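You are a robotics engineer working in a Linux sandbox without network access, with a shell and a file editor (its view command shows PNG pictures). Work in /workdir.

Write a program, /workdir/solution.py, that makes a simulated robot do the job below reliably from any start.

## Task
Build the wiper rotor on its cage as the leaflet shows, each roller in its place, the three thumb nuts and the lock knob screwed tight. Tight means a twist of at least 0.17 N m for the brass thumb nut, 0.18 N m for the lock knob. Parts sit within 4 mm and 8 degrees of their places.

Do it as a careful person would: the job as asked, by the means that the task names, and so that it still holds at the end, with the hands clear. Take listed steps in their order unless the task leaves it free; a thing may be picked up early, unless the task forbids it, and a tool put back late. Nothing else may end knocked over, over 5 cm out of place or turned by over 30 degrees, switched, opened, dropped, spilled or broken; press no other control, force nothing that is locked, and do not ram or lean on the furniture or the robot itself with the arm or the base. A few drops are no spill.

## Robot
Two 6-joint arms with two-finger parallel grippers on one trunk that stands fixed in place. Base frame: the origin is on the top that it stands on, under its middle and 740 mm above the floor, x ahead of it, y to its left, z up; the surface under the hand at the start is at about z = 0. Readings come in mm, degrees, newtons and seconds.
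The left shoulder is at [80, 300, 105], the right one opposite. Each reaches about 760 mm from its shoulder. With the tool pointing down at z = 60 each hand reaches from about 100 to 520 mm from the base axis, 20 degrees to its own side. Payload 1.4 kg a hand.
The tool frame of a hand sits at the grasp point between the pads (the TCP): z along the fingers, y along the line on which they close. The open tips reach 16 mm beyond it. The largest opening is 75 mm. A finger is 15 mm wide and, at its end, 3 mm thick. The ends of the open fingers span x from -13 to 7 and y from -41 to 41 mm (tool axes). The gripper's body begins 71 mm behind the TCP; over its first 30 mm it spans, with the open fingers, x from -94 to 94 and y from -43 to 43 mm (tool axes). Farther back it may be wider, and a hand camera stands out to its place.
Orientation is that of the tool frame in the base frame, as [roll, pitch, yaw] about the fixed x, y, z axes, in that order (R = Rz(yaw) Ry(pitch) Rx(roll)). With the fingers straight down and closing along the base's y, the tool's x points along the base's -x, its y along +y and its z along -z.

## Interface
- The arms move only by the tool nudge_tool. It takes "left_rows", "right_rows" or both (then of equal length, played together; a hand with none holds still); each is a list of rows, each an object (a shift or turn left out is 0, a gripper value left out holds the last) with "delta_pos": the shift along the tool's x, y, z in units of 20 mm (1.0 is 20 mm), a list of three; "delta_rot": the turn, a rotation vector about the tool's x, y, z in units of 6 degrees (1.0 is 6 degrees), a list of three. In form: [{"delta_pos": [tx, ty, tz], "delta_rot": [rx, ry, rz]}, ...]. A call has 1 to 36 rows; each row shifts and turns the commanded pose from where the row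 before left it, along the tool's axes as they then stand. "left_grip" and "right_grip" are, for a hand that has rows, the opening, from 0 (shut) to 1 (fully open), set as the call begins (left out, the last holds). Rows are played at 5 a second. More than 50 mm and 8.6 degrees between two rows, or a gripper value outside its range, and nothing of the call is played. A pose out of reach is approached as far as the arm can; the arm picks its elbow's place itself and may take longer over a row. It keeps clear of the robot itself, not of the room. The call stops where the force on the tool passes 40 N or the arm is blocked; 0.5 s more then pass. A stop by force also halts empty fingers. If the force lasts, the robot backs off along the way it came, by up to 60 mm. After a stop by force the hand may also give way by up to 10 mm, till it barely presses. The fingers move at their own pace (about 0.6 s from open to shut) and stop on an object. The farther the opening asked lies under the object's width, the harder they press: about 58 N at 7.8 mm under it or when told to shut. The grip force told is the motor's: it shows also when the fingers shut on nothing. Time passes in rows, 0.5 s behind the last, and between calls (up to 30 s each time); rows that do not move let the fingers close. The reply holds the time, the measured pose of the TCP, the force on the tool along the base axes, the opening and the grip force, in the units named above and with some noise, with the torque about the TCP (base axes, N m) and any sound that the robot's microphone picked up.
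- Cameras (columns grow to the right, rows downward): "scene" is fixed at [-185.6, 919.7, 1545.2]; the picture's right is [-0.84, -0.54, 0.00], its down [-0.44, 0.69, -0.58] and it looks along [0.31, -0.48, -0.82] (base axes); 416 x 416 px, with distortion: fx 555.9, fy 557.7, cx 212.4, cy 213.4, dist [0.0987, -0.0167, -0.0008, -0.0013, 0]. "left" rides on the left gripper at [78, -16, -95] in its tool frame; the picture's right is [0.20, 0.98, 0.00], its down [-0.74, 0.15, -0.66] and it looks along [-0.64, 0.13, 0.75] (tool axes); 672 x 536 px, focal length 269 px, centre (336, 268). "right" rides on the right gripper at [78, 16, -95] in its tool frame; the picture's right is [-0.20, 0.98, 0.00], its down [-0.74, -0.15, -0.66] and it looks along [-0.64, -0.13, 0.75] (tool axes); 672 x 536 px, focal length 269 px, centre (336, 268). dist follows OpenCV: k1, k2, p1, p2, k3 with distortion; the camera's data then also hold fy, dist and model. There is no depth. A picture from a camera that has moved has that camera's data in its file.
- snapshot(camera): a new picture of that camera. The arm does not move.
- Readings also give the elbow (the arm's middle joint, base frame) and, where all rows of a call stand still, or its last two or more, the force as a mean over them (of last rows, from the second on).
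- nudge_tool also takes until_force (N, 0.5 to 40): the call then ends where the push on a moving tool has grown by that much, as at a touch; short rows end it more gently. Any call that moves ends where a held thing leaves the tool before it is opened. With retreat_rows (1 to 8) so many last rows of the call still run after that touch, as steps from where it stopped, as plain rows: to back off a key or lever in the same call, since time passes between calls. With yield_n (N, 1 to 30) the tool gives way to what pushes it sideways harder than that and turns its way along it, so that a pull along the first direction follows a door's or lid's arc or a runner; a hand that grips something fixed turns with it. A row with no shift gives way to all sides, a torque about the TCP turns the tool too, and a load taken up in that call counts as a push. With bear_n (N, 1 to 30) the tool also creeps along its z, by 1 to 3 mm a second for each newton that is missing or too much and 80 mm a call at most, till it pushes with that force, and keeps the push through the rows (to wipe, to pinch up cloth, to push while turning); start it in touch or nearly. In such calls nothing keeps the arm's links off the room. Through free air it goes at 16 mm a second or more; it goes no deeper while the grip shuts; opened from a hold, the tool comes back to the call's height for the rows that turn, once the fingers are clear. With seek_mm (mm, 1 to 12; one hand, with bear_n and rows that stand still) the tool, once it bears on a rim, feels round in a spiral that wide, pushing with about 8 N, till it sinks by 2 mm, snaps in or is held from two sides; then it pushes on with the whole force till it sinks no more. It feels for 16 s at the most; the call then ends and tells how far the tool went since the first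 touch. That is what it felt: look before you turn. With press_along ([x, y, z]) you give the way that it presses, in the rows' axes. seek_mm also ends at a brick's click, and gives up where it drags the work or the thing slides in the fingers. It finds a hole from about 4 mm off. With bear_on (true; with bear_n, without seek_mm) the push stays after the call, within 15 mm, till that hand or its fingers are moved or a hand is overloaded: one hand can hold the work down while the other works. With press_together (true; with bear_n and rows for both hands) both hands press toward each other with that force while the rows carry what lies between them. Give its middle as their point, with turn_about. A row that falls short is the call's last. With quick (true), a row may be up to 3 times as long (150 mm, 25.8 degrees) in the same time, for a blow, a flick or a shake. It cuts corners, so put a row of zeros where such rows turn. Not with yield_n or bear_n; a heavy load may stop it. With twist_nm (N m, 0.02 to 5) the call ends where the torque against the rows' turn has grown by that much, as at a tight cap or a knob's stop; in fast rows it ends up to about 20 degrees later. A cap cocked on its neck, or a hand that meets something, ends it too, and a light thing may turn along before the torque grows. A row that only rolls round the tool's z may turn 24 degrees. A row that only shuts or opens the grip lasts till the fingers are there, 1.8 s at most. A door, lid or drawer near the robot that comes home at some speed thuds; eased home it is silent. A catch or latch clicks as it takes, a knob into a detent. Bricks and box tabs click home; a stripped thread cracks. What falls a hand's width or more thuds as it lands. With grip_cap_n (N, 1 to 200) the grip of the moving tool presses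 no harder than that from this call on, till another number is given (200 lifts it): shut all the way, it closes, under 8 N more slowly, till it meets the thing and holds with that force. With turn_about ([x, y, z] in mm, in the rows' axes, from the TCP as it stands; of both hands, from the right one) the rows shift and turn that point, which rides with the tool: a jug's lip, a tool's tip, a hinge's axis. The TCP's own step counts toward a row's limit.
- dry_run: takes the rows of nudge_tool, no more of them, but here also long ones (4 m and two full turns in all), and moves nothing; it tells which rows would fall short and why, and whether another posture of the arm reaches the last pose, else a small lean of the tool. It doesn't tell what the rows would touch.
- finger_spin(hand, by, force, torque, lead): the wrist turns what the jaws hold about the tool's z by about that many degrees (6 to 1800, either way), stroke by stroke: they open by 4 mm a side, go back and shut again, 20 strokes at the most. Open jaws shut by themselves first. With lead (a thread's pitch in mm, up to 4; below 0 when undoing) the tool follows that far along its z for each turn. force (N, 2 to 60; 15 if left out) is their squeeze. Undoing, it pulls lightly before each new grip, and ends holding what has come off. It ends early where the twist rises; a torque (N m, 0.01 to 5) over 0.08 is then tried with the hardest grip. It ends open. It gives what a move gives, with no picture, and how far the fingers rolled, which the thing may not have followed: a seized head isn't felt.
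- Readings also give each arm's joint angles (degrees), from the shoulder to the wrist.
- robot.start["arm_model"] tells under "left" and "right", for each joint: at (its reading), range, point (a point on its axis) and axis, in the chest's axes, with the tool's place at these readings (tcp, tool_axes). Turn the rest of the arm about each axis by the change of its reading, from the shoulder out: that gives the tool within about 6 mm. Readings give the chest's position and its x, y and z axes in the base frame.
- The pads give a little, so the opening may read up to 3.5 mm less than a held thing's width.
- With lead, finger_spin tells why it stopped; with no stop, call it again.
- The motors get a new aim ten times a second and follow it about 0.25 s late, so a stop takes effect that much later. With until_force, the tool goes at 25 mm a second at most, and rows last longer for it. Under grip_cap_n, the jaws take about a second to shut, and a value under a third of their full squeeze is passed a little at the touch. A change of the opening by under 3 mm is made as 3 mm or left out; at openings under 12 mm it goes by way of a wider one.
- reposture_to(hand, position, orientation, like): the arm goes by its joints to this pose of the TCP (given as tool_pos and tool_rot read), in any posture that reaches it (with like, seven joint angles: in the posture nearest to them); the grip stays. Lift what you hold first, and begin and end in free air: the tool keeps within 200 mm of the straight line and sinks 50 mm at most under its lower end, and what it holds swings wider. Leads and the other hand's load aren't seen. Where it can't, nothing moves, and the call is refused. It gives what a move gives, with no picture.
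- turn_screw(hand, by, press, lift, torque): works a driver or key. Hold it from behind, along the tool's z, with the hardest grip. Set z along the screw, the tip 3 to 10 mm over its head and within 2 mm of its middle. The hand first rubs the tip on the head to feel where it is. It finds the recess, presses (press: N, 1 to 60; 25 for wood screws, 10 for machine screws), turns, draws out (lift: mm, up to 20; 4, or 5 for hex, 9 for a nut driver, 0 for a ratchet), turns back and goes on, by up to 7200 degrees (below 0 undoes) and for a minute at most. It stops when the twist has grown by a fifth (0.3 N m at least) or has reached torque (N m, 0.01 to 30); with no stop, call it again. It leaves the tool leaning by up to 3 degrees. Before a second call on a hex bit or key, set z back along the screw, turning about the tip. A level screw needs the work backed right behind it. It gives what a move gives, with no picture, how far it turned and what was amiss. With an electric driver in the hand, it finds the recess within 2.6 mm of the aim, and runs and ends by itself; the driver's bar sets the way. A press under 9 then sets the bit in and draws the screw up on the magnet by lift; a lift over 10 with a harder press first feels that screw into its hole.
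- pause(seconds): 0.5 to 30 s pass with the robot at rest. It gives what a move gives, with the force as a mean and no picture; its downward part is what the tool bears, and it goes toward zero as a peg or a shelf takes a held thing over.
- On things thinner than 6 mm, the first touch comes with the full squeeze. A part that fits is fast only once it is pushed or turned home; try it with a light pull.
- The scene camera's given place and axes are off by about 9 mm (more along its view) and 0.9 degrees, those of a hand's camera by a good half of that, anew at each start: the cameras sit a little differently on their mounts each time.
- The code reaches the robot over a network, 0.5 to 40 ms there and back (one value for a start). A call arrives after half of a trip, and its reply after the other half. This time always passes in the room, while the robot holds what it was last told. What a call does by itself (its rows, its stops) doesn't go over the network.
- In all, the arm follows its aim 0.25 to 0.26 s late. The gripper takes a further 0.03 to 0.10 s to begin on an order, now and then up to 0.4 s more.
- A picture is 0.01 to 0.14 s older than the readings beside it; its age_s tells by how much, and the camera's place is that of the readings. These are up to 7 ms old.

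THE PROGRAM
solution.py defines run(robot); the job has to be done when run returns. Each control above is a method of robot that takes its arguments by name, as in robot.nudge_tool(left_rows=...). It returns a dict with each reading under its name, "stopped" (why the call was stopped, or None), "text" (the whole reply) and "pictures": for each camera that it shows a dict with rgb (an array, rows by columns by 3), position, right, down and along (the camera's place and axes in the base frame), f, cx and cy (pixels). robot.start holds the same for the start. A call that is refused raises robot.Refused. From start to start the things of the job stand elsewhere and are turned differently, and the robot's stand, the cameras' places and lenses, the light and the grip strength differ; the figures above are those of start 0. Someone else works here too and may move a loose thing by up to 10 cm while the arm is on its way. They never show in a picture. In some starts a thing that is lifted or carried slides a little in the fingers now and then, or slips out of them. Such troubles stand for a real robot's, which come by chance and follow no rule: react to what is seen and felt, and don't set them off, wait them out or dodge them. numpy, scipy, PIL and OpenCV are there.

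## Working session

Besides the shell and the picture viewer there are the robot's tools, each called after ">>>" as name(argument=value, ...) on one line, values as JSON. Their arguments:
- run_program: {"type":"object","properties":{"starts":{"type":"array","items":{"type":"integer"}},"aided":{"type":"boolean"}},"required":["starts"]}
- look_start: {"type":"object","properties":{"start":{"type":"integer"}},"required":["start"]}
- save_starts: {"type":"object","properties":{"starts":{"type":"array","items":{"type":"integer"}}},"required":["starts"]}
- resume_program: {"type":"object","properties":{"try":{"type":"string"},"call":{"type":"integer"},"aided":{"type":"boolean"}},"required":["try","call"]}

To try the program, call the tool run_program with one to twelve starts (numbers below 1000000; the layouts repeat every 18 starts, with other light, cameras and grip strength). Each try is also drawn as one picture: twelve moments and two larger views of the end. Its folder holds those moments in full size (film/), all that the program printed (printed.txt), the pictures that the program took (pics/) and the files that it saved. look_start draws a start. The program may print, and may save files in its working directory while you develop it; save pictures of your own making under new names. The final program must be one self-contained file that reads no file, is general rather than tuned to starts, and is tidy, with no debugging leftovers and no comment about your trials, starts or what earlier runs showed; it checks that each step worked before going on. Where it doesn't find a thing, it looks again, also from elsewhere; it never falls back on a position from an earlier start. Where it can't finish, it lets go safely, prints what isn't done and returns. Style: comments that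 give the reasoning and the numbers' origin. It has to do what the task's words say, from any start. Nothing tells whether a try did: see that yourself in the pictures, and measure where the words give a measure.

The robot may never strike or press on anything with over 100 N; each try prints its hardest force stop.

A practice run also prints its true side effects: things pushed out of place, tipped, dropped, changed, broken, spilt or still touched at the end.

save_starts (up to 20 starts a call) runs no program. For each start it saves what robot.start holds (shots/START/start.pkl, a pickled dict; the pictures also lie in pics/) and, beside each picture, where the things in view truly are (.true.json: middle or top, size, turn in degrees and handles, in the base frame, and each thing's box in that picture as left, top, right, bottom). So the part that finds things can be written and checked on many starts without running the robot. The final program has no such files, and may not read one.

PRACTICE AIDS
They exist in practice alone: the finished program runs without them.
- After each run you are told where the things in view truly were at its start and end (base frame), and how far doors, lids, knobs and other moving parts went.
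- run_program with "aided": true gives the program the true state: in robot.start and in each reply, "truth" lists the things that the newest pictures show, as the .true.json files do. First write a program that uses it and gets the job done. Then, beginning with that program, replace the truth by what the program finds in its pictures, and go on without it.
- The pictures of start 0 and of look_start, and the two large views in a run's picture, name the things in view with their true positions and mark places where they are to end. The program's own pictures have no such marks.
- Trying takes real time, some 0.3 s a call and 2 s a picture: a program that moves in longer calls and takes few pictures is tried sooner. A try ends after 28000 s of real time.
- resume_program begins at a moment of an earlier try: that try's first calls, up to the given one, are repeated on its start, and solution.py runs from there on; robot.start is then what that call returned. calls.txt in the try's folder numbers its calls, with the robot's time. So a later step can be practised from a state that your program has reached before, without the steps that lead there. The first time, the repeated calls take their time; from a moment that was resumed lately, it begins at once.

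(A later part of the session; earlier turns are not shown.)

```bash
cd /workdir; cat src/a_head.py src/b_arm.py src/c_see.py
```

```text
"""Builds the wiper rotor on its cage.

All lengths are in mm and all angles in degrees.  The "world" frame is that of
the jig: its origin lies on the table under the middle of the cage, x points to
the green dot and z up.  Poses are 4 x 4 matrices.
"""
import itertools
import math
import re

import cv2
import numpy as np
from scipy import ndimage
from scipy.spatial import ConvexHull, cKDTree


class Failed(Exception):
    """A step did not work; the text says which."""


class Blocked(Failed):
    """A move was given up before it began."""


class Lost(Failed):
    """A search of the whole table was in vain."""


# ---------------------------------------------------------------- geometry

X, Y, Z = np.eye(3)


def unit(v):
    return v / (np.linalg.norm(v, axis=-1, keepdims=True) + 1e-12)


def rmat(rotation_vector):
    return cv2.Rodrigues(np.radians(np.asarray(rotation_vector, float)))[0]


def rvec(matrix):
    return np.degrees(cv2.Rodrigues(np.ascontiguousarray(matrix[:3, :3]))[0].ravel())


def pose(at=(0, 0, 0), turn=None):
    T = np.eye(4)
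    T[:3, 3] = at
    if turn is not None:
        T[:3, :3] = turn
    return T


def inv(T):
    return pose(-T[:3, :3].T @ T[:3, 3], T[:3, :3].T)


def apply(T, points):
    return np.asarray(points, float) @ T[:3, :3].T + T[:3, 3]


def shifted(T, by):
    return pose(T[:3, 3] + by, T[:3, :3])


def twisted(T, twist, about=None):
    """T turned by twist[3:] about a point (its own origin if none is given), then shifted by twist[:3]."""
    about = T[:3, 3] if about is None else about
    R = rmat(twist[3:])
    return pose(about + R @ (T[:3, 3] - about) + twist[:3], R @ T[:3, :3])


def between(A, B):
    """The twist that takes pose A to pose B."""
    return np.r_[B[:3, 3] - A[:3, 3], rvec(B[:3, :3] @ A[:3, :3].T)]


def angle(a, b):
    return math.degrees(math.acos(np.clip(unit(a) @ unit(b), -1, 1)))


def from_line(points, a, b):
    """How far each point is from the straight piece between a and b."""
    share = np.clip((points - a) @ (b - a) / ((b - a) @ (b - a)), 0, 1)
    return np.linalg.norm(points - a - share[:, None] * (b - a), axis=1)


def heading(v):
    return math.degrees(math.atan2(v[1], v[0]))


def wrap(a, period=360):
    return (a + period / 2) % period - period / 2


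def polar(radius, bearing, z=0.0):
    return np.array([radius * math.cos(math.radians(bearing)), radius * math.sin(math.radians(bearing)), z])


def tool_turn(bearing, pitch, roll=0.0):
    """Fingers down, then leant by pitch so that they point toward the bearing; the camera hangs behind."""
    return rmat(Z * bearing) @ rmat(-Y * pitch) @ rmat(Z * roll) @ np.diag([-1.0, 1.0, -1.0])


# ---------------------------------------------------------------- the arms

# Joint ranges and link lengths are those of robot.start["arm_model"].  Of its seven readings the
# third is a dummy that stays at 0; it is left out here.
LOW = np.array([-148.0, -88, 2, -88, 2, -118])
HIGH = np.array([173.0, 118, 175, 88, 178, 118])
UPPER_ARM, FOREARM, WRIST = 264.0, np.array([245.0, 0, 60]), 74.0
HAND = np.array([166.3, 0, -44])  # wrist centre to TCP, along and across the last axis
TO_TOOL = rmat(Y * 90)

# Where an arm truly is differs from its readings by: the place of its foot (6 numbers), a zero
# error of each joint (6), a sag of each joint under gravity (6, degrees per N m) and the place
# of its camera on the hand (6).  These are fitted to pictures, from the following means and spreads.
FOOT, ZERO, SAG, MOUNT = slice(0, 6), slice(6, 12), slice(12, 18), slice(18, 24)
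ERROR_MEAN = np.r_[np.zeros(12), 0, 0.03, 0.06, 0.4, 1.0, 0.5, np.zeros(6)]
ERROR_SPREAD = np.array([60, 60, 8, 0.7, 0.7, 4, 0.01, 2.5, 2.5, 2.5, 2.5, 2.5,
                         0.01, 0.02, 0.03, 0.1, 0.3, 0.5, 4, 4, 4, 0.5, 0.5, 0.5])


class Arm:
    """The geometry of one arm: as the robot reckons it (base frame) and as it truly is (world frame)."""

    def __init__(self, side, mount):
        self.side = side  # 1 left, -1 right
        self.shoulder = np.array([60, 300.0 * side, 105])
        self.told_mount = mount
        self.errors = ERROR_MEAN.copy()
        self.placement = np.eye(4)  # base frame to world, roughly; the FOOT errors refine it

    def chain(self, q):
        """The joints' places, their axes and the tool's pose, in the base frame."""
        s = self.side
        R1 = rmat(Z * -s * q[0])
        R2 = R1 @ rmat(Y * q[1])
        R3 = R1 @ rmat(Y * (q[1] + q[2] - 90))
        R4 = R1 @ rmat(Y * (q[1] + q[2] + q[3] - 90))
        R5 = R4 @ rmat(Z * s * (q[4] - 90))
        R6 = R5 @ rmat(X * -s * q[5])
        places = np.cumsum([self.shoulder, 20 * R1[:, 0], UPPER_ARM * R2[:, 2], R3 @ FOREARM,
                            WRIST * R4[:, 0], np.zeros(3)], axis=0)
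        axes = np.array([-s * Z, R1[:, 1], R1[:, 1], R1[:, 1], s * R4[:, 2], -s * R5[:, 0]])
        return places, axes, pose(places[5] + R6 @ HAND, R6 @ TO_TOOL)

    def read_pose(self, q):
        return self.chain(q)[2]

    def read_joints(self, T):
        """The joint angles for a tool pose in the base frame (elbow up), or None where it is too far."""
        R6 = T[:3, :3] @ TO_TOOL.T
        w = T[:3, 3] - R6 @ HAND - self.shoulder
        swing = heading(w)
        M = rmat(Z * -swing) @ R6
        dip = math.atan2(-M[2, 0], M[0, 0])
        out = math.hypot(w[0], w[1]) - 20 - WRIST * math.cos(dip)
        up = w[2] + WRIST * math.sin(dip)
        a, b, c = UPPER_ARM, np.linalg.norm(FOREARM), math.hypot(out, up)
        if not abs(a - b) < c < a + b:
            return None
        q2 = 90 - math.degrees(math.atan2(up, out) + math.acos((a * a + c * c - b * b) / (2 * a * c)))
        q3 = 180 - math.degrees(math.acos((a * a + b * b - c * c) / (2 * a * b)) - math.atan2(FOREARM[2], FOREARM[0]))
        s = self.side
        return np.array([-s * swing, q2, q3, math.degrees(dip) - q2 - q3 + 90,
                         90 + s * math.degrees(math.asin(np.clip(M[1, 0], -1, 1))),
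                         -s * math.degrees(math.atan2(-M[1, 2], M[1, 1]))])

    def gravity(self, q):
        """The torque of gravity on each joint, N m.  The masses are rough; the SAG numbers scale them."""
        p, axes, T = self.chain(q)
        middles = np.array([(p[1] + p[2]) / 2, (p[2] + p[3]) / 2, (p[3] + p[4]) / 2, p[4], apply(T, [-40, 0, -90])])
        weights = 9.81e-3 * np.array([1.2, 1.0, 0.45, 0.4, 0.7])
        levers = np.array([weights[first:] @ (middles[first:] - p[j]) for j, first in enumerate((0, 0, 1, 2, 3, 4))])
        return axes[:, 1] * levers[:, 0] - axes[:, 0] * levers[:, 1]

    def foot(self, errors=None):
        e = self.errors if errors is None else errors
        return twisted(self.placement, e[FOOT], apply(self.placement, self.shoulder))

    def true_joints(self, q, errors=None):
        e = self.errors if errors is None else errors
        return q + e[ZERO] + e[SAG] * self.gravity(q)

    def tool(self, q, errors=None):
        """Where the tool truly is, in the world, when the joints read q."""
        return self.foot(errors) @ self.read_pose(self.true_joints(q, errors))

    def mount(self, errors=None):
        return twisted(self.told_mount, (self.errors if errors is None else errors)[MOUNT])

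    def camera(self, q, errors=None):
        return self.tool(q, errors) @ self.mount(errors)

    def solve(self, T, margin=2.0):
        """The readings at which the tool truly has the world pose T; None if that is too near a limit."""
        wanted = self.read_joints(inv(self.foot()) @ T)
        if wanted is None:
            return None
        q = wanted - self.errors[ZERO]
        for _ in range(2):
            q = q + wanted - self.true_joints(q)
        # Below 32 degrees the elbow is so straight that small steps of the tool need large ones of it.
        return q if room(q) >= margin and q[2] > 32 else None


def room(q):
    """How far the joints are from their nearest limit."""
    return min((q - LOW).min(), (HIGH - q).min())


# ---------------------------------------------------------------- shapes and their edges in pictures


def circle(radius, z, at=(0, 0), count=None):
    """Points on a level circle, each with its tangent (rows of six numbers)."""
    count = count or int(np.clip(radius * 2, 8, 48))
    a = (np.arange(count) + 0.5) * 2 * np.pi / count
    return np.c_[at[0] + radius * np.cos(a), at[1] + radius * np.sin(a), np.full(count, z), -np.sin(a), np.cos(a), 0 * a]


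def segment(a, b, count):
    a, b = np.asarray(a, float), np.asarray(b, float)
    t = (np.arange(count)[:, None] + 1) / (count + 1)
    return np.c_[a + t * (b - a), np.tile(unit(b - a), (count, 1))]


def polygon(corners, z, spacing):
    corners = np.c_[corners, np.full(len(corners), z)]
    return np.vstack([segment(a, b, max(2, int(np.linalg.norm(b - a) / spacing)))
                      for a, b in zip(corners, np.roll(corners, -1, axis=0))])


def drum(radius, bottom, top, bore=0.0, at=(0, 0)):
    return [at[0], at[1], radius, bottom, top, bore]


class Shape:
    """A body made of upright cylinders ("drums"), with further edges and cylinders that only hide things."""

    def __init__(self, drums=(), edges=(), fillers=()):
        self.drums = np.reshape(drums, (-1, 6)).astype(float)
        self.solids = np.reshape(list(drums) + list(fillers), (-1, 6)).astype(float)
        edges = list(edges)
        for x, y, radius, bottom, top, bore in self.drums:
            edges += [circle(r, z, (x, y)) for r in (radius, bore) if r for z in (bottom, top)]
        self.edges = np.vstack(edges)

    def outline(self, eye):
        """The fixed edges and the two flanks of each drum as seen from the eye (own frame)."""
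        rows = [self.edges]
        for x, y, radius, bottom, top, _ in self.drums:
            away = math.hypot(eye[0] - x, eye[1] - y)
            if away > radius and top - bottom > 5:
                facing, half = heading(eye - [x, y, 0]), math.degrees(math.acos(radius / away))
                for bearing in (facing - half, facing + half):
                    foot = polar(radius, bearing) + [x, y, 0]
                    rows.append(segment(foot + Z * bottom, foot + Z * top, int(np.clip((top - bottom) / 3, 3, 16))))
        return np.vstack(rows)

    def hides(self, points, eye):
        """Whether the body lies between each point and the eye.  It is shrunk a little, to spare its own edges."""
        x, y, radius, bottom, top, bore = self.solids.T
        ray = (eye - points)[:, :, None] + 1e-9
        ox, oy = points[:, 0:1] - x, points[:, 1:2] - y
        a = ray[:, 0] ** 2 + ray[:, 1] ** 2
        b = ox * ray[:, 0] + oy * ray[:, 1]
        c = ox ** 2 + oy ** 2
        root = np.sqrt(np.maximum(b * b - a * (c - (radius - 0.3) ** 2), 0))
        low, high = (bottom + 0.3 - points[:, 2:3]) / ray[:, 2], (top - 0.3 - points[:, 2:3]) / ray[:, 2]
        enter = np.maximum(np.maximum((-b - root) / a, np.minimum(low, high)), 0)
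        leave = np.minimum(np.minimum((-b + root) / a, np.maximum(low, high)), 1)
        through_bore = np.maximum((a * enter + 2 * b) * enter, (a * leave + 2 * b) * leave) + c < (bore + 0.3) ** 2
        return ((leave > enter) & ~(through_bore & (bore > 0))).any(axis=1)


class Thing:
    def __init__(self, kind, shape, T):
        self.kind, self.shape, self.T = kind, shape, T

    @property
    def at(self):
        return self.T[:3, 3]

    def ball(self):
        """The middle and the radius of a ball that holds all of it."""
        solids = self.shape.solids
        middle = (solids[:, 3].min() + solids[:, 4].max()) / 2
        return apply(self.T, Z * middle), math.hypot((np.hypot(*solids[:, :2].T) + solids[:, 2]).max(), solids[:, 4].max() - middle)

    def hides(self, points, eye):
        back = inv(self.T)
        return self.shape.hides(apply(back, points), apply(back, eye))


# The mat covers most of each picture.  Each picture is scaled so that the mat takes this colour, which
# takes out the camera's gain and colour cast.
MAT_COLOUR = np.array([83, 118, 100], np.float32)
# The ranges of redness, blueness and lightness (see View) that each material showed under many lights.
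COLOURS = {"mat": [(-0.48, -0.22), (-0.28, -0.04), (-0.9, 0.5)],
           "white": [(-0.14, 0.1), (-0.17, 0.1), (0.05, 9)],
           "steel": [(-0.14, 0.1), (-0.14, 0.1), (-0.45, 9)],
           "black": [(-0.2, 0.1), (-0.13, 0.1), (-9, 0.1)],
           "brown": [(0.1, 0.55), (-0.5, -0.1), (-9, 0.15)],
           "tan": [(0.02, 0.22), (-0.42, -0.14), (-0.1, 9)],
           "brass": [(-0.3, 0.4), (-9, -0.42), (-9, 9)],
           "blue": [(-9, -0.12), (0.12, 9), (-9, 9)]}


class View:
    """One picture of a hand's camera, with the readings at which it was taken."""

    def __init__(self, arm, q, gap, picture):
        self.arm, self.q, self.gap = arm, q, gap
        self.rgb = np.asarray(picture["rgb"], np.float32)
        self.size = np.array(self.rgb.shape[1::-1])
        self.f = picture["f"]
        self.centre = np.array([picture["cx"], picture["cy"]]) - 0.5
        smooth = cv2.GaussianBlur(self.rgb, (0, 0), 0.7) + 4
        few = smooth[::3, ::3].reshape(-1, 3)
        green = few[(few[:, 1] > 1.2 * few[:, 0]) & (few[:, 1] > 1.03 * few[:, 2]) & (few[:, 1] > 40)]
        self.mat = np.median(green, axis=0) if len(green) > 300 else MAT_COLOUR
        logs = np.log(smooth * (MAT_COLOUR / self.mat))
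        # Redness and blueness are log ratios to green and so do not change in a shadow; lightness is 0 for the mat.
        self.red, self.blue = logs[..., 0] - logs[..., 1], logs[..., 2] - logs[..., 1]
        self.light = logs[..., 1] - math.log(MAT_COLOUR[1])
        self.masks = {}
        self.update()

    def coloured(self, colour):
        if colour not in self.masks:
            ranges = zip((self.red, self.blue, self.light), COLOURS[colour])
            mask = np.all([(low < value) & (value < high) for value, (low, high) in ranges], axis=0)
            if colour in ("tan", "brass"):
                # A face that is overexposed turns pale yellow.
                mask |= (self.rgb[..., 0] > 245) & (self.blue < -0.1)
            self.masks[colour] = mask.astype(np.uint8)
        return self.masks[colour]

    def update(self, slack=np.zeros(6)):
        """Takes the camera's pose from the arm's present calibration; slack is what this one picture adds."""
        self.slack = slack
        self.T = twisted(self.arm.camera(self.q), slack)
        self.open = np.ones(self.rgb.shape[:2], np.uint8)
        for corners in gripper_outline(self.gap) + [box((14, -94), (-64, 64), (-66, -125))]:
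            pixels, _ = self.project(apply(self.tool, corners))
            cv2.fillConvexPoly(self.open, cv2.convexHull(np.round(pixels).astype(np.int32)), 0)
        self.open = cv2.erode(self.open, np.ones((5, 5), np.uint8), borderValue=0)

    @property
    def eye(self):
        return self.T[:3, 3]

    @property
    def tool(self):
        return self.T @ inv(self.arm.mount())

    def project(self, points):
        local = (points - self.eye) @ self.T[:3, :3]
        return local[..., :2] / np.maximum(local[..., 2:], 5) * self.f + self.centre, local[..., 2]

    def rays(self, pixels):
        flat = (np.asarray(pixels, float) - self.centre) / self.f
        return np.concatenate([flat, np.ones(flat.shape[:-1] + (1,))], axis=-1) @ self.T[:3, :3].T

    def on_level(self, pixels, z):
        """Where the pixels' rays meet the height z; rays that do not go down end far away."""
        rays = self.rays(pixels)
        return self.eye + rays * (z - self.eye[2]) / np.minimum(rays[..., 2:], -1e-3)

    def shows(self, points):
        pixels, depth = self.project(points)
        return ((pixels > 3) & (pixels < self.size - 4)).all(axis=-1) & (depth > 20)

    def locate(self, points):
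        """The pixel (row, column) of each point, and whether it is in the picture and clear of the gripper."""
        pixels, depth = self.project(points)
        column, row = np.moveaxis(np.clip(np.round(pixels), 0, self.size - 1).astype(int), -1, 0)
        return (row, column), (self.open[row, column] > 0) & (depth > 20)


class Match:
    """The edges of a thing, each paired with the nearest strong edge of a picture within reach (pixels)."""

    def __init__(self, view, thing, reach, others=(), masked=True):
        rows = thing.shape.outline(apply(inv(thing.T), view.eye))
        points, tangents = apply(thing.T, rows[:, :3]), rows[:, 3:] @ thing.T[:3, :3].T
        # What is in or at the camera's own hand is not "masked": the outline of the fingers does not hide it.
        keep = np.flatnonzero(view.locate(points)[1] if masked else view.shows(points))
        for other in [thing] + [o for o in others if o is not thing and in_the_way(o, thing, view.eye)]:
            keep = keep[~other.hides(points[keep], view.eye)]
        points, tangents = points[keep], tangents[keep]
        pixels, depth = view.project(points)
        along = unit(view.project(points + 0.1 * tangents)[0] - pixels)
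        across = along[:, ::-1] * [1, -1]
        self.points, self.pixels, self.reach = points, pixels, reach
        self.offset, self.strength = self.search(view, pixels, along, across, reach)
        # How the edge moves across itself in the picture when its point moves in the world.
        flat = (pixels - view.centre) / view.f
        local = np.c_[across, -(across * flat).sum(axis=1)] * (view.f / depth)[:, None]
        self.gradient = local @ view.T[:3, :3].T
        self.outward = np.sign((across * (pixels - view.project(thing.ball()[0])[0])).sum(axis=1))

    @staticmethod
    def search(view, pixels, along, across, reach):
        if not len(pixels):
            return np.zeros(0), np.zeros(0)
        steps = np.arange(-reach - 1, reach + 1.01, 0.5)
        profile = 0
        for aside in (-0.7, 0, 0.7):
            grid = ((pixels + aside * along)[:, None] + steps[:, None] * across[:, None]).astype(np.float32)
            profile = profile + cv2.remap(view.rgb, grid[..., 0], grid[..., 1], cv2.INTER_CUBIC,
                                          borderMode=cv2.BORDER_REPLICATE) / 3
        # Grey levels tell how plain an edge is.  But a lens blurs light, not grey levels (gamma 2.2), which moves
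        # the steepest point to the dark side; shading on round parts moves it back.  A power of 1.7 suits both.
        contrast, slope = (np.linalg.norm(p[:, 2:] - p[:, :-2], axis=2) for p in (profile, np.maximum(profile, 0) ** 1.7))
        contrast = contrast[:, 1:-1] * (MAT_COLOUR[1] / view.mat[1])
        before, here, after, steps = slope[:, :-2], slope[:, 1:-1], slope[:, 2:], steps[2:-2]
        # A contrast of 40 grey levels a pixel is a plain edge; a stronger one farther off is no better.
        score = (here >= before) * (here >= after) * np.minimum(contrast, 40) * np.exp(-0.5 * (steps / (0.6 * reach)) ** 2)
        best = np.arange(len(pixels)), score.argmax(axis=1)
        a, b, c = before[best], here[best], after[best]
        offset = steps[best[1]] + np.clip(0.25 * (a - c) / np.minimum(a - 2 * b + c, -1e-6), -0.5, 0.5)
        return offset, np.where((score[best] > 0) & (contrast[best] > 7), np.minimum(contrast[best] / 30, 1), 0)

    def weights(self):
        """Far pairs count less (Cauchy).  Neighbouring pairs share their errors, so all count as 25 at most."""
        noise = max(0.4, self.reach / 5)
        w = self.strength / (1 + (self.offset / (1.2 * noise)) ** 2)
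        return w * min(1, 25 / (w.sum() + 1e-9)) / noise ** 2

    def rows(self, about):
        """The change of each edge's place for a twist of the thing about a point."""
        return np.c_[self.gradient, np.radians(np.cross(self.points - about, self.gradient))]

    def agreement(self, within=1.0):
        """How many of the edges that should show do show where they should (weak ones count less)."""
        return float((np.minimum(2 * self.strength, 1) * (abs(self.offset) < within)).sum())


def in_the_way(other, thing, eye):
    """A quick test whether the other thing could hide some of this one."""
    (a, size_a), (b, size_b) = other.ball(), thing.ball()
    wide = [math.degrees(math.asin(min(1, size / np.linalg.norm(at - eye)))) for at, size in ((a, size_a), (b, size_b))]
    return angle(a - eye, b - eye) < sum(wide)


class Equations:
    """Weighted least squares, gathered term by term."""

    def __init__(self, count):
        self.H, self.g = np.zeros((count, count)), np.zeros(count)

    def add(self, index, rows, wanted, weights):
        weighted = rows.T * weights
        self.H[np.ix_(index, index)] += weighted @ rows
        self.g[index] += weighted @ wanted

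    def add_edges(self, index, rows, match):
        """Blur and shading swell or shrink a thing's whole outline by 0.3 pixels or so; that is left free."""
        weights = match.weights()
        self.add(index, rows, match.offset, weights)
        swell = weights * match.outward
        self.add(index, (swell @ rows)[None], np.array([swell @ match.offset]), -1 / (weights.sum() + 0.3 ** -2))

    def expect(self, index, wanted, spread):
        self.add(index, np.eye(len(index)), wanted, 1 / np.asarray(spread, float) ** 2)

    def solve(self):
        return np.linalg.solve(self.H, self.g)


def share_of(matches, within):
    """The share of the edges that agree with the pictures.  A few may do so by chance, so fewer than 25 count as 25."""
    return sum(match.agreement(within) for match in matches) / max(sum(len(match.offset) for match in matches), 25)


def fit(part, starts, views, spread, others, axes=np.eye(3), masked=True, reaches=(4, 3, 2, 2)):
    """Fits a part to its edges in the views.  Returns the share of them that then agree, and the part as fitted.

    The spread (a twist, in the given axes) says how far it may be from where it is thought to be.  Round parts
    have many edges side by side, and a fit can catch on the wrong ones; so it is begun from the four most
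    promising of the poses in "starts".
    """
    index, to_axes = np.arange(6), np.kron(np.eye(2), axes.T)

    def promise(T):
        return share_of([Match(view, part.kind.at(T), 3, others, masked) for view in views[:3]], 2)

    def refined(T):
        for reach in reaches:
            equations = Equations(6)
            equations.add(index, to_axes, to_axes @ between(T, part.T), np.asarray(spread, float) ** -2)
            matches = [Match(view, part.kind.at(T), reach, others, masked) for view in views]
            for match in matches:
                equations.add_edges(index, match.rows(T[:3, 3]), match)
            T = twisted(T, equations.solve())
        return share_of(matches, 1), part.kind.at(T)

    return max(map(refined, sorted(starts, key=promise, reverse=True)[:4]), key=lambda pair: pair[0])


def grid(radius, spacing):
    """The points of a square grid that lie within a circle."""
    steps = np.arange(-(radius // spacing), radius // spacing + 1) * spacing
    return [(a, b) for a in steps for b in steps if math.hypot(a, b) <= radius + 0.1]


def around(T, radius, spacing):
    return [shifted(T, [x, y, 0]) for x, y in grid(radius, spacing)]
```

```bash
cd /workdir; cat src/d_models.py src/e_move.py
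```

```text
# ---------------------------------------------------------------- what the gripper, the jig and the parts look like

# All sizes that the task does not give were measured in the hand cameras' pictures.


def box(x, y, z):
    return np.array([[a, b, c] for a in x for b in y for c in z], float)


def finger_shape(sign):
    """Three straight pieces of one finger's outline, in the tool frame with y counted from its pad."""
    ends = np.array([[(6.76, 2.95, 11.4), (6.56, 6.6, -8.4)], [(6.65, 8.8, -16), (7.55, 19.85, -45)],
                     [(-11.5, -0.2, 7), (-52.7, 2.2, -37.8)]]) * [1, sign, 1]
    return Shape(edges=[segment(a, b, 12) for a, b in ends], fillers=[drum(0.5, -71, -70)])


FINGER_TIP = np.vstack([box((7, -4), (0, 2.6), (16,)), box((7, -30), (0, 7.5), (-12,))])
FINGER_ROOT = np.vstack([FINGER_TIP[4:], box((9, -74), (3, 26), (-57, -82)), box((-90,), (3, 26), (-62, -82))])
CARRIAGE = box((12, -94), (-46, 46), (-68, -96))


def gripper_outline(gap):
    """The gripper as convex pieces, each given by its corners."""
    return [(piece + Y * gap / 2) * [1, sign, 1] for piece in (FINGER_TIP, FINGER_ROOT) for sign in (1, -1)] + [CARRIAGE]


def faces(corners):
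    """The planes that bound a convex body: rows of a normal and an offset."""
    return np.unique(np.round(ConvexHull(corners).equations, 4), axis=0)


class Gripper:
    """A gripper as something that hides things.  It counts 1 mm bigger, since its own edges are not wanted."""

    def __init__(self, T, gap):
        self.T, self.pieces = T, [faces(corners) - [0, 0, 0, 1] for corners in gripper_outline(gap)]

    def ball(self):
        return apply(self.T, [-30, 0, -50]), 100

    def hides(self, points, eye):
        back, hidden = inv(self.T), np.zeros(len(points), bool)
        for planes in self.pieces:
            a, b = (apply(back, p) @ planes[:, :3].T + planes[:, 3] for p in (points, eye))
            crossing = a / (a - b + 1e-9)
            hidden |= np.where(a > b, crossing, 0).max(axis=1) < np.where(a < b, crossing, 1).min(axis=1)
        return hidden


# The jig, measured in pictures from many sides.  Its rods are named by the dots at their feet.
RODS = {"green": polar(40, 0), "red": polar(40, 120), "yellow": polar(40, -120)}
DOTS = {"green": np.array([62.8, 0.8, 10]), "red": np.array([-30.75, 55, 10]), "yellow": np.array([-30.8, -53.2, 10])}
CAGE_TOP, SPIDER_SEAT, ROD_SHOULDER, ROD_TOP = 18.0, 156.8, 157.5, 175.0
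ROD_DRUMS = [d for at in RODS.values() for d in (drum(4, CAGE_TOP, ROD_SHOULDER, at=at), drum(3, ROD_SHOULDER, ROD_TOP, at=at))]
PLATE_EDGES = [polygon([(-79.8, -84.9), (74.4, -84.9), (74.4, 84.9), (-79.8, 84.9)], 10, 7),
               polygon([(-77.4, -42.8), (-66.1, -42.8), (-66.1, 42.8), (-77.4, 42.8)], 10, 5),
               circle(49.9, CAGE_TOP), circle(28.9, CAGE_TOP)] + [circle(9, 10, at) for at in DOTS.values()]
PLATE_FILLERS = [drum(49.9, 10, CAGE_TOP, 28.9)] + [drum(9, 10, 19, at=polar(52, b)) for b in (60, 180, 300)]
PLATE = Thing("jig", Shape(edges=PLATE_EDGES, fillers=PLATE_FILLERS + ROD_DRUMS), np.eye(4))
ROD_TIPS = Thing("jig", Shape([drum(r, bottom, top, at=at) for at in RODS.values()
                               for r, bottom, top in ((4, 120, ROD_SHOULDER), (3, ROD_SHOULDER, ROD_TOP))]), np.eye(4))
JIG = Thing("jig", Shape(ROD_DRUMS, PLATE_EDGES, PLATE_FILLERS), np.eye(4))


def hexagon(radius, z):
    return polygon([polar(radius, b)[:2] for b in range(0, 360, 60)], z, 1.7)


def spider_shape():
    edges, fillers = [hexagon(6.35, 60.5)], [drum(5.5, 41.6, 60.5)]
    edges += [segment(polar(6.35, b, 41.6), polar(6.35, b, 60.5), 4) for b in range(0, 360, 60)]
    for b in (0, 120, 240):
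        one_arm = [circle(3.25, 6, (40, 0), 10)]
        for z in (0, 6):
            one_arm += [segment(polar(16.5, 60 * side, z), [41, 10.05 * side, z], 8) for side in (1, -1)]
            one_arm += [np.roll(circle(10.1, z, (40, 0), 20), 5, axis=0)[:10]]
        edges.append(np.vstack(one_arm) @ np.kron(np.eye(2), rmat(Z * b)).T)
        fillers += [drum(10.1, 0, 6, 3.25, polar(40, b))] + [drum(13.6 - r / 10, 0, 6, at=polar(r, b)) for r in (5, 11, 17, 22, 26)]
    return Shape([drum(9, 6, 28.2), drum(6.75, 28.2, 41.6), drum(2.9, 60.5, 72.2)], edges, fillers)


class Kind:
    """A sort of part.  Its frame has its origin in the middle of its underside, as it is to be mounted.

    Its colour shows best at the height "face".  It is gripped across "width": when upright with the fingertips
    down at the height "reach", when lying at its "waist".  It looks the same after a turn by "period" about its
    axis (0: after any turn), and "either_way" if it may also be upside down.  After a fall its axis has one of
    the "tilts", and it settles into such a tilt by itself from "catch" degrees off (by its centre of weight).
    """

    def __init__(self, name, count, colour, shape, face, width, reach, waist, tilts, catch, period=0, either_way=False):
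        self.name, self.count, self.colour, self.shape, self.face = name, count, colour, shape, face
        self.width, self.reach, self.waist, self.tilts, self.catch = width, reach, waist, tilts, catch
        self.period, self.either_way = period, either_way
        solids = shape.solids
        self.height = solids[:, 4].max()
        self.radius = (np.hypot(solids[:, 0], solids[:, 1]) + solids[:, 2]).max()
        self.size = max(self.radius, min(self.height, 45))

    def at(self, T):
        return Part(self, self.shape, T)

    def resting(self, spot, turn):
        """The part, so turned, with its waist over the spot and its lowest point as high as the spot."""
        part = self.at(pose(spot - turn @ Z * self.waist, turn))
        return self.at(shifted(part.T, Z * (spot[2] - part.heights()[0])))


class Part(Thing):
    @property
    def tilt(self):
        tilt = angle(self.T[:3, 2], Z)
        return min(tilt, 180 - tilt) if self.kind.either_way else tilt

    @property
    def upright(self):
        return self.tilt < 25

    @property
    def middle(self):
        return apply(self.T, Z * self.kind.waist)

    def heights(self):
        """How high its lowest and its highest point are."""
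        x, y, radius, bottom, top, _ = self.shape.solids.T
        ends = np.array([apply(self.T, np.c_[x, y, z])[:, 2] for z in (bottom, top)])
        rim = radius * math.sin(math.radians(self.tilt))
        return (ends - rim).min(), (ends + rim).max()


def roller(name, colour, height):
    return Kind(name + " roller", 4, colour, Shape([drum(10, 0, height, 4.5)]), face=height, width=20,
                reach=max(4, height - 24), waist=height / 2, tilts=(0, 90), catch=11, either_way=True)


LONG, MEDIUM, SHORT = roller("long", "white", 42), roller("medium", "brown", 32), roller("short", "black", 22)
RING = Kind("guide ring", 1, "tan", Shape([drum(50, 0, 8, 30)], [circle(4.7, 8, at, 12) for at in RODS.values()]),
            face=8, width=20, reach=3, waist=4, tilts=(0,), catch=11, period=120, either_way=True)
SPIDER = Kind("drive spider", 1, "steel", spider_shape(),
              face=6, width=18, reach=10, waist=20, tilts=(0, 110), catch=36, period=120)
NUT = Kind("thumb nut", 3, "brass", Shape([drum(11, 4.5, 13.8, 3.3), drum(6.5, 0, 4.5, 3.3)]),
           face=13.8, width=22, reach=3.5, waist=9, tilts=(0, 45, 90, 180), catch=16)
DISC = Kind("spreader disc", 1, "steel", Shape([drum(28.2, 0, 2.2), drum(11.6, 4, 13, 7.2)], [], [drum(11.6, 0, 4, 7.2)]),
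            face=2.2, width=23, reach=6, waist=1, tilts=(0, 180), catch=66)
COUPLING = Kind("hex coupling", 1, "blue", Shape([drum(14.1, 0, 20.2)], [hexagon(6.7, 20.2)]),
                face=20.2, width=24.2, reach=4, waist=10, tilts=(0, 90), catch=16, period=60, either_way=True)
KNOB = Kind("lock knob", 1, "black", Shape([drum(15.1, 5, 13.2), drum(8, 0, 5)], [circle(13.1, 15.8)], [drum(13.1, 13.2, 15.8)]),
            face=13.2, width=30, reach=3.5, waist=9, tilts=(0, 90, 180), catch=11)
KINDS = [LONG, MEDIUM, SHORT, RING, SPIDER, NUT, DISC, COUPLING, KNOB]


# ---------------------------------------------------------------- keeping clear of things


def surface(thing, spacing=5.0):
    """Points all over a thing, in the world."""
    rings = []
    for x, y, radius, bottom, top, bore in thing.shape.solids:
        levels = np.linspace(bottom, top, int((top - bottom) / spacing) + 2)
        lids = [(r, z) for r in np.arange(bore, radius - 2, spacing) for z in (bottom, top)]
        for r, z in [(radius, z) for z in levels] + lids:
            rings.append(circle(r, z, (x, y), max(6, int(2 * np.pi * r / spacing)))[:, :3])
    return apply(thing.T, np.vstack(rings))


def limb_balls(arm, q):
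    """The arm behind the gripper as a row of balls: their middles in the world and their radii."""
    places, axes, T = arm.chain(arm.true_joints(q))
    limbs = [(places[0] - Z * 90, places[0], 50), (places[1], places[2], 45), (places[2], places[3], 45),
             (places[3], places[4], 42), (places[4], places[4] + 55 * arm.side * axes[4], 35),
             (places[4], apply(T, [-44, 0, -110]), 34),
             (apply(T, [-15, 0, -125]), apply(T @ arm.told_mount, [0, 0, -25]), 12)]
    middles = [np.linspace(a, b, int(np.linalg.norm(b - a) / (0.6 * r)) + 2) for a, b, r in limbs]
    return apply(arm.foot(), np.vstack(middles)), np.repeat([r for _, _, r in limbs], [len(m) for m in middles])


CAMERA_BOX = box((-16, 16), (-16, 16), (2, -36))  # in the camera's frame
TIP_FACES, ROOT_FACES, CARRIAGE_FACES, CAMERA_FACES = map(faces, (FINGER_TIP, FINGER_ROOT, CARRIAGE, CAMERA_BOX))


def outside(planes, points):
    """How far the nearest point is from a convex body, at the least."""
    return (points @ planes[:, :3].T + planes[:, 3]).max(axis=1).min(initial=99.0)


TRUNK_LEAN = np.array([-0.28, 0, 1])


def from_robot(arm, q, gap):
    """How far the hand stays outside the room that the robot keeps free round its own body, going by its readings.

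    The sizes come from where dry_run draws the line; they are good to about 10 mm.  The other arm counts as parked.
    """
    places, _, T = arm.chain(q)
    other = arm.chain(PARKED)[0] * [1, -1, 1]
    outline = gripper_outline(gap)
    groups = [(apply(T, np.vstack(outline + [box((-94, -40), (0,), (-68, -96))])), 0),
              (apply(T @ arm.told_mount, CAMERA_BOX), -14), (np.linspace(places[3], apply(T, [-44, 0, -110]), 5), 30)]
    points = np.vstack([group for group, _ in groups])
    thickness = np.concatenate([np.full(len(group), size) for group, size in groups])
    least = np.linalg.norm(np.maximum(abs(abs(points) - [60, 300, 0]) - [36, 100, 20], 0), axis=1).min() - 6
    for a, b, radius in ((places[0] * [1, 1, 0], places[0], 62), (places[1], places[2], 44), (other[0] * [1, 1, 0], other[0], 62),
                         (other[1], other[2], 52), (0 * Z, 12 * Z, 60), (0 * Z, 700 * TRUNK_LEAN, 36)):
        least = min(least, (from_line(points, a, b) - thickness).min() - radius)
    return least


# Within this distance of the line that from_robot draws, on either side, the robot itself has to be asked.
DOUBT = 12.0


class Obstacles:
    """Points on everything that a hand has to keep clear of."""

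    def __init__(self, points):
        self.points = np.vstack(points)
        self.tree = cKDTree(self.points)

    def from_gripper(self, arm, T, gap):
        """The least distance of gripper and camera from things; for all but the fingertips also from the table."""
        near = self.points[self.tree.query_ball_point(apply(T, [0, 0, -60]), 170)]
        local = apply(inv(T), near)
        folded = np.c_[local[:, 0], abs(local[:, 1]) - gap / 2, local[:, 2]]
        camera = T @ arm.told_mount
        return min(outside(TIP_FACES, folded), outside(ROOT_FACES, folded), outside(CARRIAGE_FACES, local),
                   outside(CAMERA_FACES, apply(inv(camera), near)),
                   apply(camera, CAMERA_BOX)[:, 2].min(), apply(T, np.vstack(gripper_outline(gap)[2:]))[:, 2].min())

    def from_limbs(self, arm, q):
        middles, radii = limb_balls(arm, q)
        moving = slice(8, None)  # the first balls are the arm's foot and shoulder
        return min((self.tree.query(middles[moving], distance_upper_bound=150)[0] - radii[moving]).min(),
                   (middles[moving, 2] - radii[moving]).min())

    def from_arm(self, arm, q, gap):
        return min(self.from_gripper(arm, arm.tool(q), gap), self.from_limbs(arm, q), from_robot(arm, q, gap) + DOUBT)

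    def clearance(self, arm, q, gap, load=None):
        """The least distance of the arm, and of a load given by points in the tool frame, from things and table."""
        T = arm.tool(q)
        least = min(self.from_arm(arm, q, gap), apply(T, [0, 0, 16])[2])
        if load is not None:
            load = apply(T, load)
            least = min(least, self.tree.query(load, distance_upper_bound=60)[0].min(), load[:, 2].min())
        return least


# ---------------------------------------------------------------- moving a hand

# Shoulder, elbow and wrist angles that carry the hand about 250 and 370 mm above the table.
HIGH_POSTURES = np.array([[-5.0, 80, 85], [-20, 80, 70]])
PARKED = np.array([-60.0, -5, 80, 85, 90, 0])
# A joint's turn by one degree moves the hand by about so many mm.
LEVER = np.array([7.0, 7, 6, 4.5, 3.5, 2.5])


def span(q0, q1):
    return float(np.linalg.norm((q1 - q0) * LEVER))


def eased(count):
    """Shares of a way that begin and end slowly, so that the trailing arm neither cuts corners nor swings."""
    rows = np.arange(count)
    pace = np.minimum(np.minimum(rows, rows[::-1]) * 0.4 + 0.25, 1)
    return np.cumsum(pace) / pace.sum()


class Hand:
    def __init__(self, robot, name):
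        self.robot, self.name = robot, name
        start = robot.start
        picture = start["pictures"][name]
        camera = pose(picture["position"], np.array([picture["right"], picture["down"], picture["along"]]).T)
        self.arm = Arm(1 if name == "left" else -1, inv(self.told_pose(start)) @ camera)
        self.note(start)
        # Rows go on from the last commanded pose, which no reading gives; "aim" keeps track of it.
        self.aim = self.q.copy()
        self.lag = np.zeros(6)  # by how much the aim has to lead the readings
        self.opening = self.gap
        self.held = None  # a Thing whose pose is in the tool frame
        self.refused = []  # postures that have not worked out in the present step

    def told_pose(self, reply):
        roll, pitch, yaw = reply[self.name + "_tool_rot"]
        return pose(reply[self.name + "_tool_pos"], rmat(Z * yaw) @ rmat(Y * pitch) @ rmat(X * roll))

    def note(self, reply):
        self.reply = reply
        # The tool's pose is read to 0.1 mm, which is finer than the joints' own readings of 0.1 degrees.
        self.q = self.arm.read_joints(self.told_pose(reply))
        if self.q is None:
            self.q = np.delete(np.array(reply[self.name + "_joint angles"], float), 2)
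        self.gap = reply[self.name + "_finger_gap"]
        self.force = np.array(reply.get(self.name + "_mean force", reply[self.name + "_contact_force"]), float)
        self.torque = np.array(reply[self.name + "_ft_torque"], float)

    @property
    def tool(self):
        return self.arm.tool(self.q)

    @property
    def goal(self):
        """The world pose that the tool was last sent to."""
        return self.arm.tool(self.aim - self.lag)

    def holds(self):
        """Whether shut fingers have a part between them: all parts read 17 mm or more, the rods 8."""
        return self.gap > 12

    def look(self):
        picture = self.robot.snapshot(camera=self.name)["pictures"][self.name]
        return View(self.arm, self.q, self.gap, picture)

    def rows(self, goals):
        poses = [self.arm.read_pose(q) for q in [self.aim] + [q + self.lag for q in goals]]
        steps = [inv(a) @ b for a, b in zip(poses, poses[1:])]
        return {self.name + "_rows": [{"delta_pos": (s[:3, 3] / 20).tolist(), "delta_rot": (rvec(s) / 6).tolist()} for s in steps]}

    def play(self, goals, opening=None, **options):
        """Sends the hand through joint readings, one a row.  Returns why it ended early, or None."""
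        if opening is not None:
            self.opening = opening
            options[self.name + "_grip"] = float(np.clip(opening / 75, 0, 1))
        for first in range(0, len(goals), 36):
            some = goals[first:first + 36]
            aims = [self.aim] + [q + self.lag for q in some]
            try:
                self.note(self.robot.nudge_tool(**self.rows(some), **options))
            except self.robot.Refused as refusal:
                return str(refusal)
            self.aim = aims[-1]
            short = re.search(r".*(out of reach|short by).*", self.reply["text"])
            why = self.reply["stopped"] or (short and short.group(0))
            if short:
                self.refused.append(goals[-1])
            if why:
                # The command is left about where the tool got to on its way.
                way = np.vstack([np.linspace(a, b, 20) for a, b in zip(aims, aims[1:])])
                self.aim = self.q if "the measured one" in why else min(way, key=lambda q: span(q, self.q))
                return why
        return None

    def allowed(self, goals):
        """Whether the robot will go through these readings.  Where they come near its body, it is asked."""
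        if min(from_robot(self.arm, q, self.opening) for q in goals) > DOUBT:
            return True
        some = [goals[i] for i in np.unique(np.linspace(0, len(goals) - 1, 36).round().astype(int))]
        return "short" not in self.robot.dry_run(**self.rows(some))["text"]

    def still(self, rows):
        return [self.aim - self.lag] * rows

    def move(self, goals, opening=None):
        why = self.play(goals, opening)
        if why:
            raise Failed(f"the {self.name} arm was stopped: {why}")

    def grip(self, opening):
        self.move(self.still(4), opening)

    def joint_rows(self, q0, q1):
        for count in range(int(span(q0, q1) / 80) + 2, 400):
            goals = [q0 + share * (q1 - q0) for share in eased(count)]
            poses = [self.arm.read_pose(q) for q in [q0] + goals]
            steps = np.array([between(a, b) for a, b in zip(poses, poses[1:])])
            # A row may have 50 mm and 8.6 degrees.
            if np.linalg.norm(steps[:, :3], axis=1).max() < 48 and np.linalg.norm(steps[:, 3:], axis=1).max() < 8.4:
                return goals

    def line_rows(self, T, step):
        """Readings along the straight line to the world pose T; None if the arm cannot follow it."""
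        start = self.goal
        twist = between(start, T)
        count = int(max(np.linalg.norm(twist[:3]) / step, np.linalg.norm(twist[3:]) / 4)) + 1
        goals = [self.arm.solve(twisted(start, twist * (i + 1) / count), 0.3) for i in range(count)]
        return None if any(q is None for q in goals) else goals

    def line(self, T, step=12.0):
        goals = self.line_rows(T, step)
        if goals is None:
            raise Failed(f"the {self.name} arm cannot follow a straight line from here")
        self.move(goals)

    def posture(self, T):
        q = self.arm.solve(T, 0.3)
        if q is None:
            raise Failed(f"the {self.name} arm cannot reach far enough")
        return q

    def route(self, target, obstacles, gap, margin=25.0):
        """The corners of a short way in joint space that keeps the margin, save near its two ends."""
        start = self.aim - self.lag
        load = None if self.held is None else surface(self.held, 8)
        ends = [(q, obstacles.clearance(self.arm, q, gap, load)) for q in (start, target)]
        known = {}

        def free(a, b):
            def allowed(q):
                needed = min([margin] + [clear - 1.5 + margin / 200 * span(q, end) for end, clear in ends])
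                return obstacles.clearance(self.arm, q, gap, load) >= needed
            key = a.tobytes() + b.tobytes()
            if key not in known:
                way = np.linspace(a, b, int(span(a, b) / 20) + 2)[1:]
                known[key] = all(map(allowed, way[2::5])) and all(map(allowed, way))
            return known[key]

        def raised(share, height, posture):
            q = start + share * (target - start)
            q[1:4] += height * (posture - q[1:4])
            return q

        lifts = [(0.2, HIGH_POSTURES[0])] + [(height, posture) for posture in HIGH_POSTURES for height in (0.4, 0.7, 1)]
        ways = [[]] + [[raised(share, *lift)] for share in np.linspace(0, 1, 5) for lift in lifts]
        ways += [[raised(a, *first), raised(1 - b, *second)] for a in (0, 0.2) for b in (0, 0.2)
                 for first in lifts for second in lifts]
        # In a tight corner the hand first has to back out, straight up or along its fingers; likewise at the other end.
        exits = [[out for T in [self.arm.tool(q)] for by in (Z, -T[:3, 2], Z - T[:3, 2]) for length in (45, 90)
                  for out in [self.arm.solve(shifted(T, unit(by) * length))] if out is not None and free(q, out)]
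                 for q in (start, target)]
        ways.sort(key=lambda way: sum(map(span, [start] + way, way + [target])))
        # Where none of these will do, ways by chance may.
        chance = np.random.default_rng(0)

        def detour():
            middle = [raised(share, *lifts[chance.integers(7)]) + chance.normal(0, chance.choice([1, 100]) / LEVER)
                      for share in np.sort(chance.random(chance.integers(1, 3)))]
            first, last = ([out[chance.integers(len(out))]] if out else [] for out in exits)
            return first + middle + last

        for way in ways + [detour() for _ in range(400)]:
            if all(room(q) > 1 and q[2] > 32 for q in way) and all(map(free, [start] + way, way + [target])):
                return way + [target]
        return None

    def travel(self, target, obstacles, opening=None, then=()):
        """Goes to a posture by a free way, provided that the robot will also go on to the postures in "then"."""
        gap = max(self.gap, self.opening, opening or 0)
        corners = self.route(target, obstacles, gap) or self.route(target, obstacles, gap, 12)
        if corners is None:
            self.refused.append(target)
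            raise Blocked(f"there is no free way for the {self.name} arm")
        starts = [self.aim - self.lag] + corners
        rows = [q for a, b in zip(starts, corners) for q in self.joint_rows(a, b)]
        if then and opening is not None and from_robot(self.arm, then[-1], opening) < DOUBT and opening != self.opening:
            self.grip(opening)
        if not self.allowed(rows + list(then)):
            self.refused.append(([target] + list(then))[-1])
            raise Blocked(f"the {self.name} arm would come too near the robot's body")
        self.settle(target, rows, opening)

    def approach_rows(self, q):
        """A last small swing into q that is the same each time, so that friction and play always lie alike.

        Shoulder, elbow and wrist pitch turn as they do when the hand goes down, which is what comes next.
        """
        lower = self.arm.solve(shifted(self.arm.tool(q), -Z * 3), -5)
        sense = np.ones(6) if lower is None else np.where(lower < q, -1.0, 1.0)
        sense[[0, 4, 5]] = 1
        back = q - sense * np.minimum([0.9, 0.7, 0.9, 0.9, 1.0, 1.0], np.maximum(np.where(sense > 0, q - LOW, HIGH - q) - 0.5, 0))
        return sense, [back, back] + [back + share * (q - back) for share in (0.4, 0.7, 0.9, 1, 1)]

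    def settle(self, q, rows=(), opening=None):
        """Plays the rows, then swings into q.  Returns the twist by which the tool missed it."""
        sense, swing = self.approach_rows(q)
        # Coming in like that, each joint stays about a third of a degree short of its command.
        self.lag = 0.33 * sense
        self.move(list(rows) + swing, opening)
        # What is left over is mostly a drift of the command; booking it so takes it out of the next move.
        self.aim = self.q + self.lag
        return between(self.tool, self.arm.tool(q))
```

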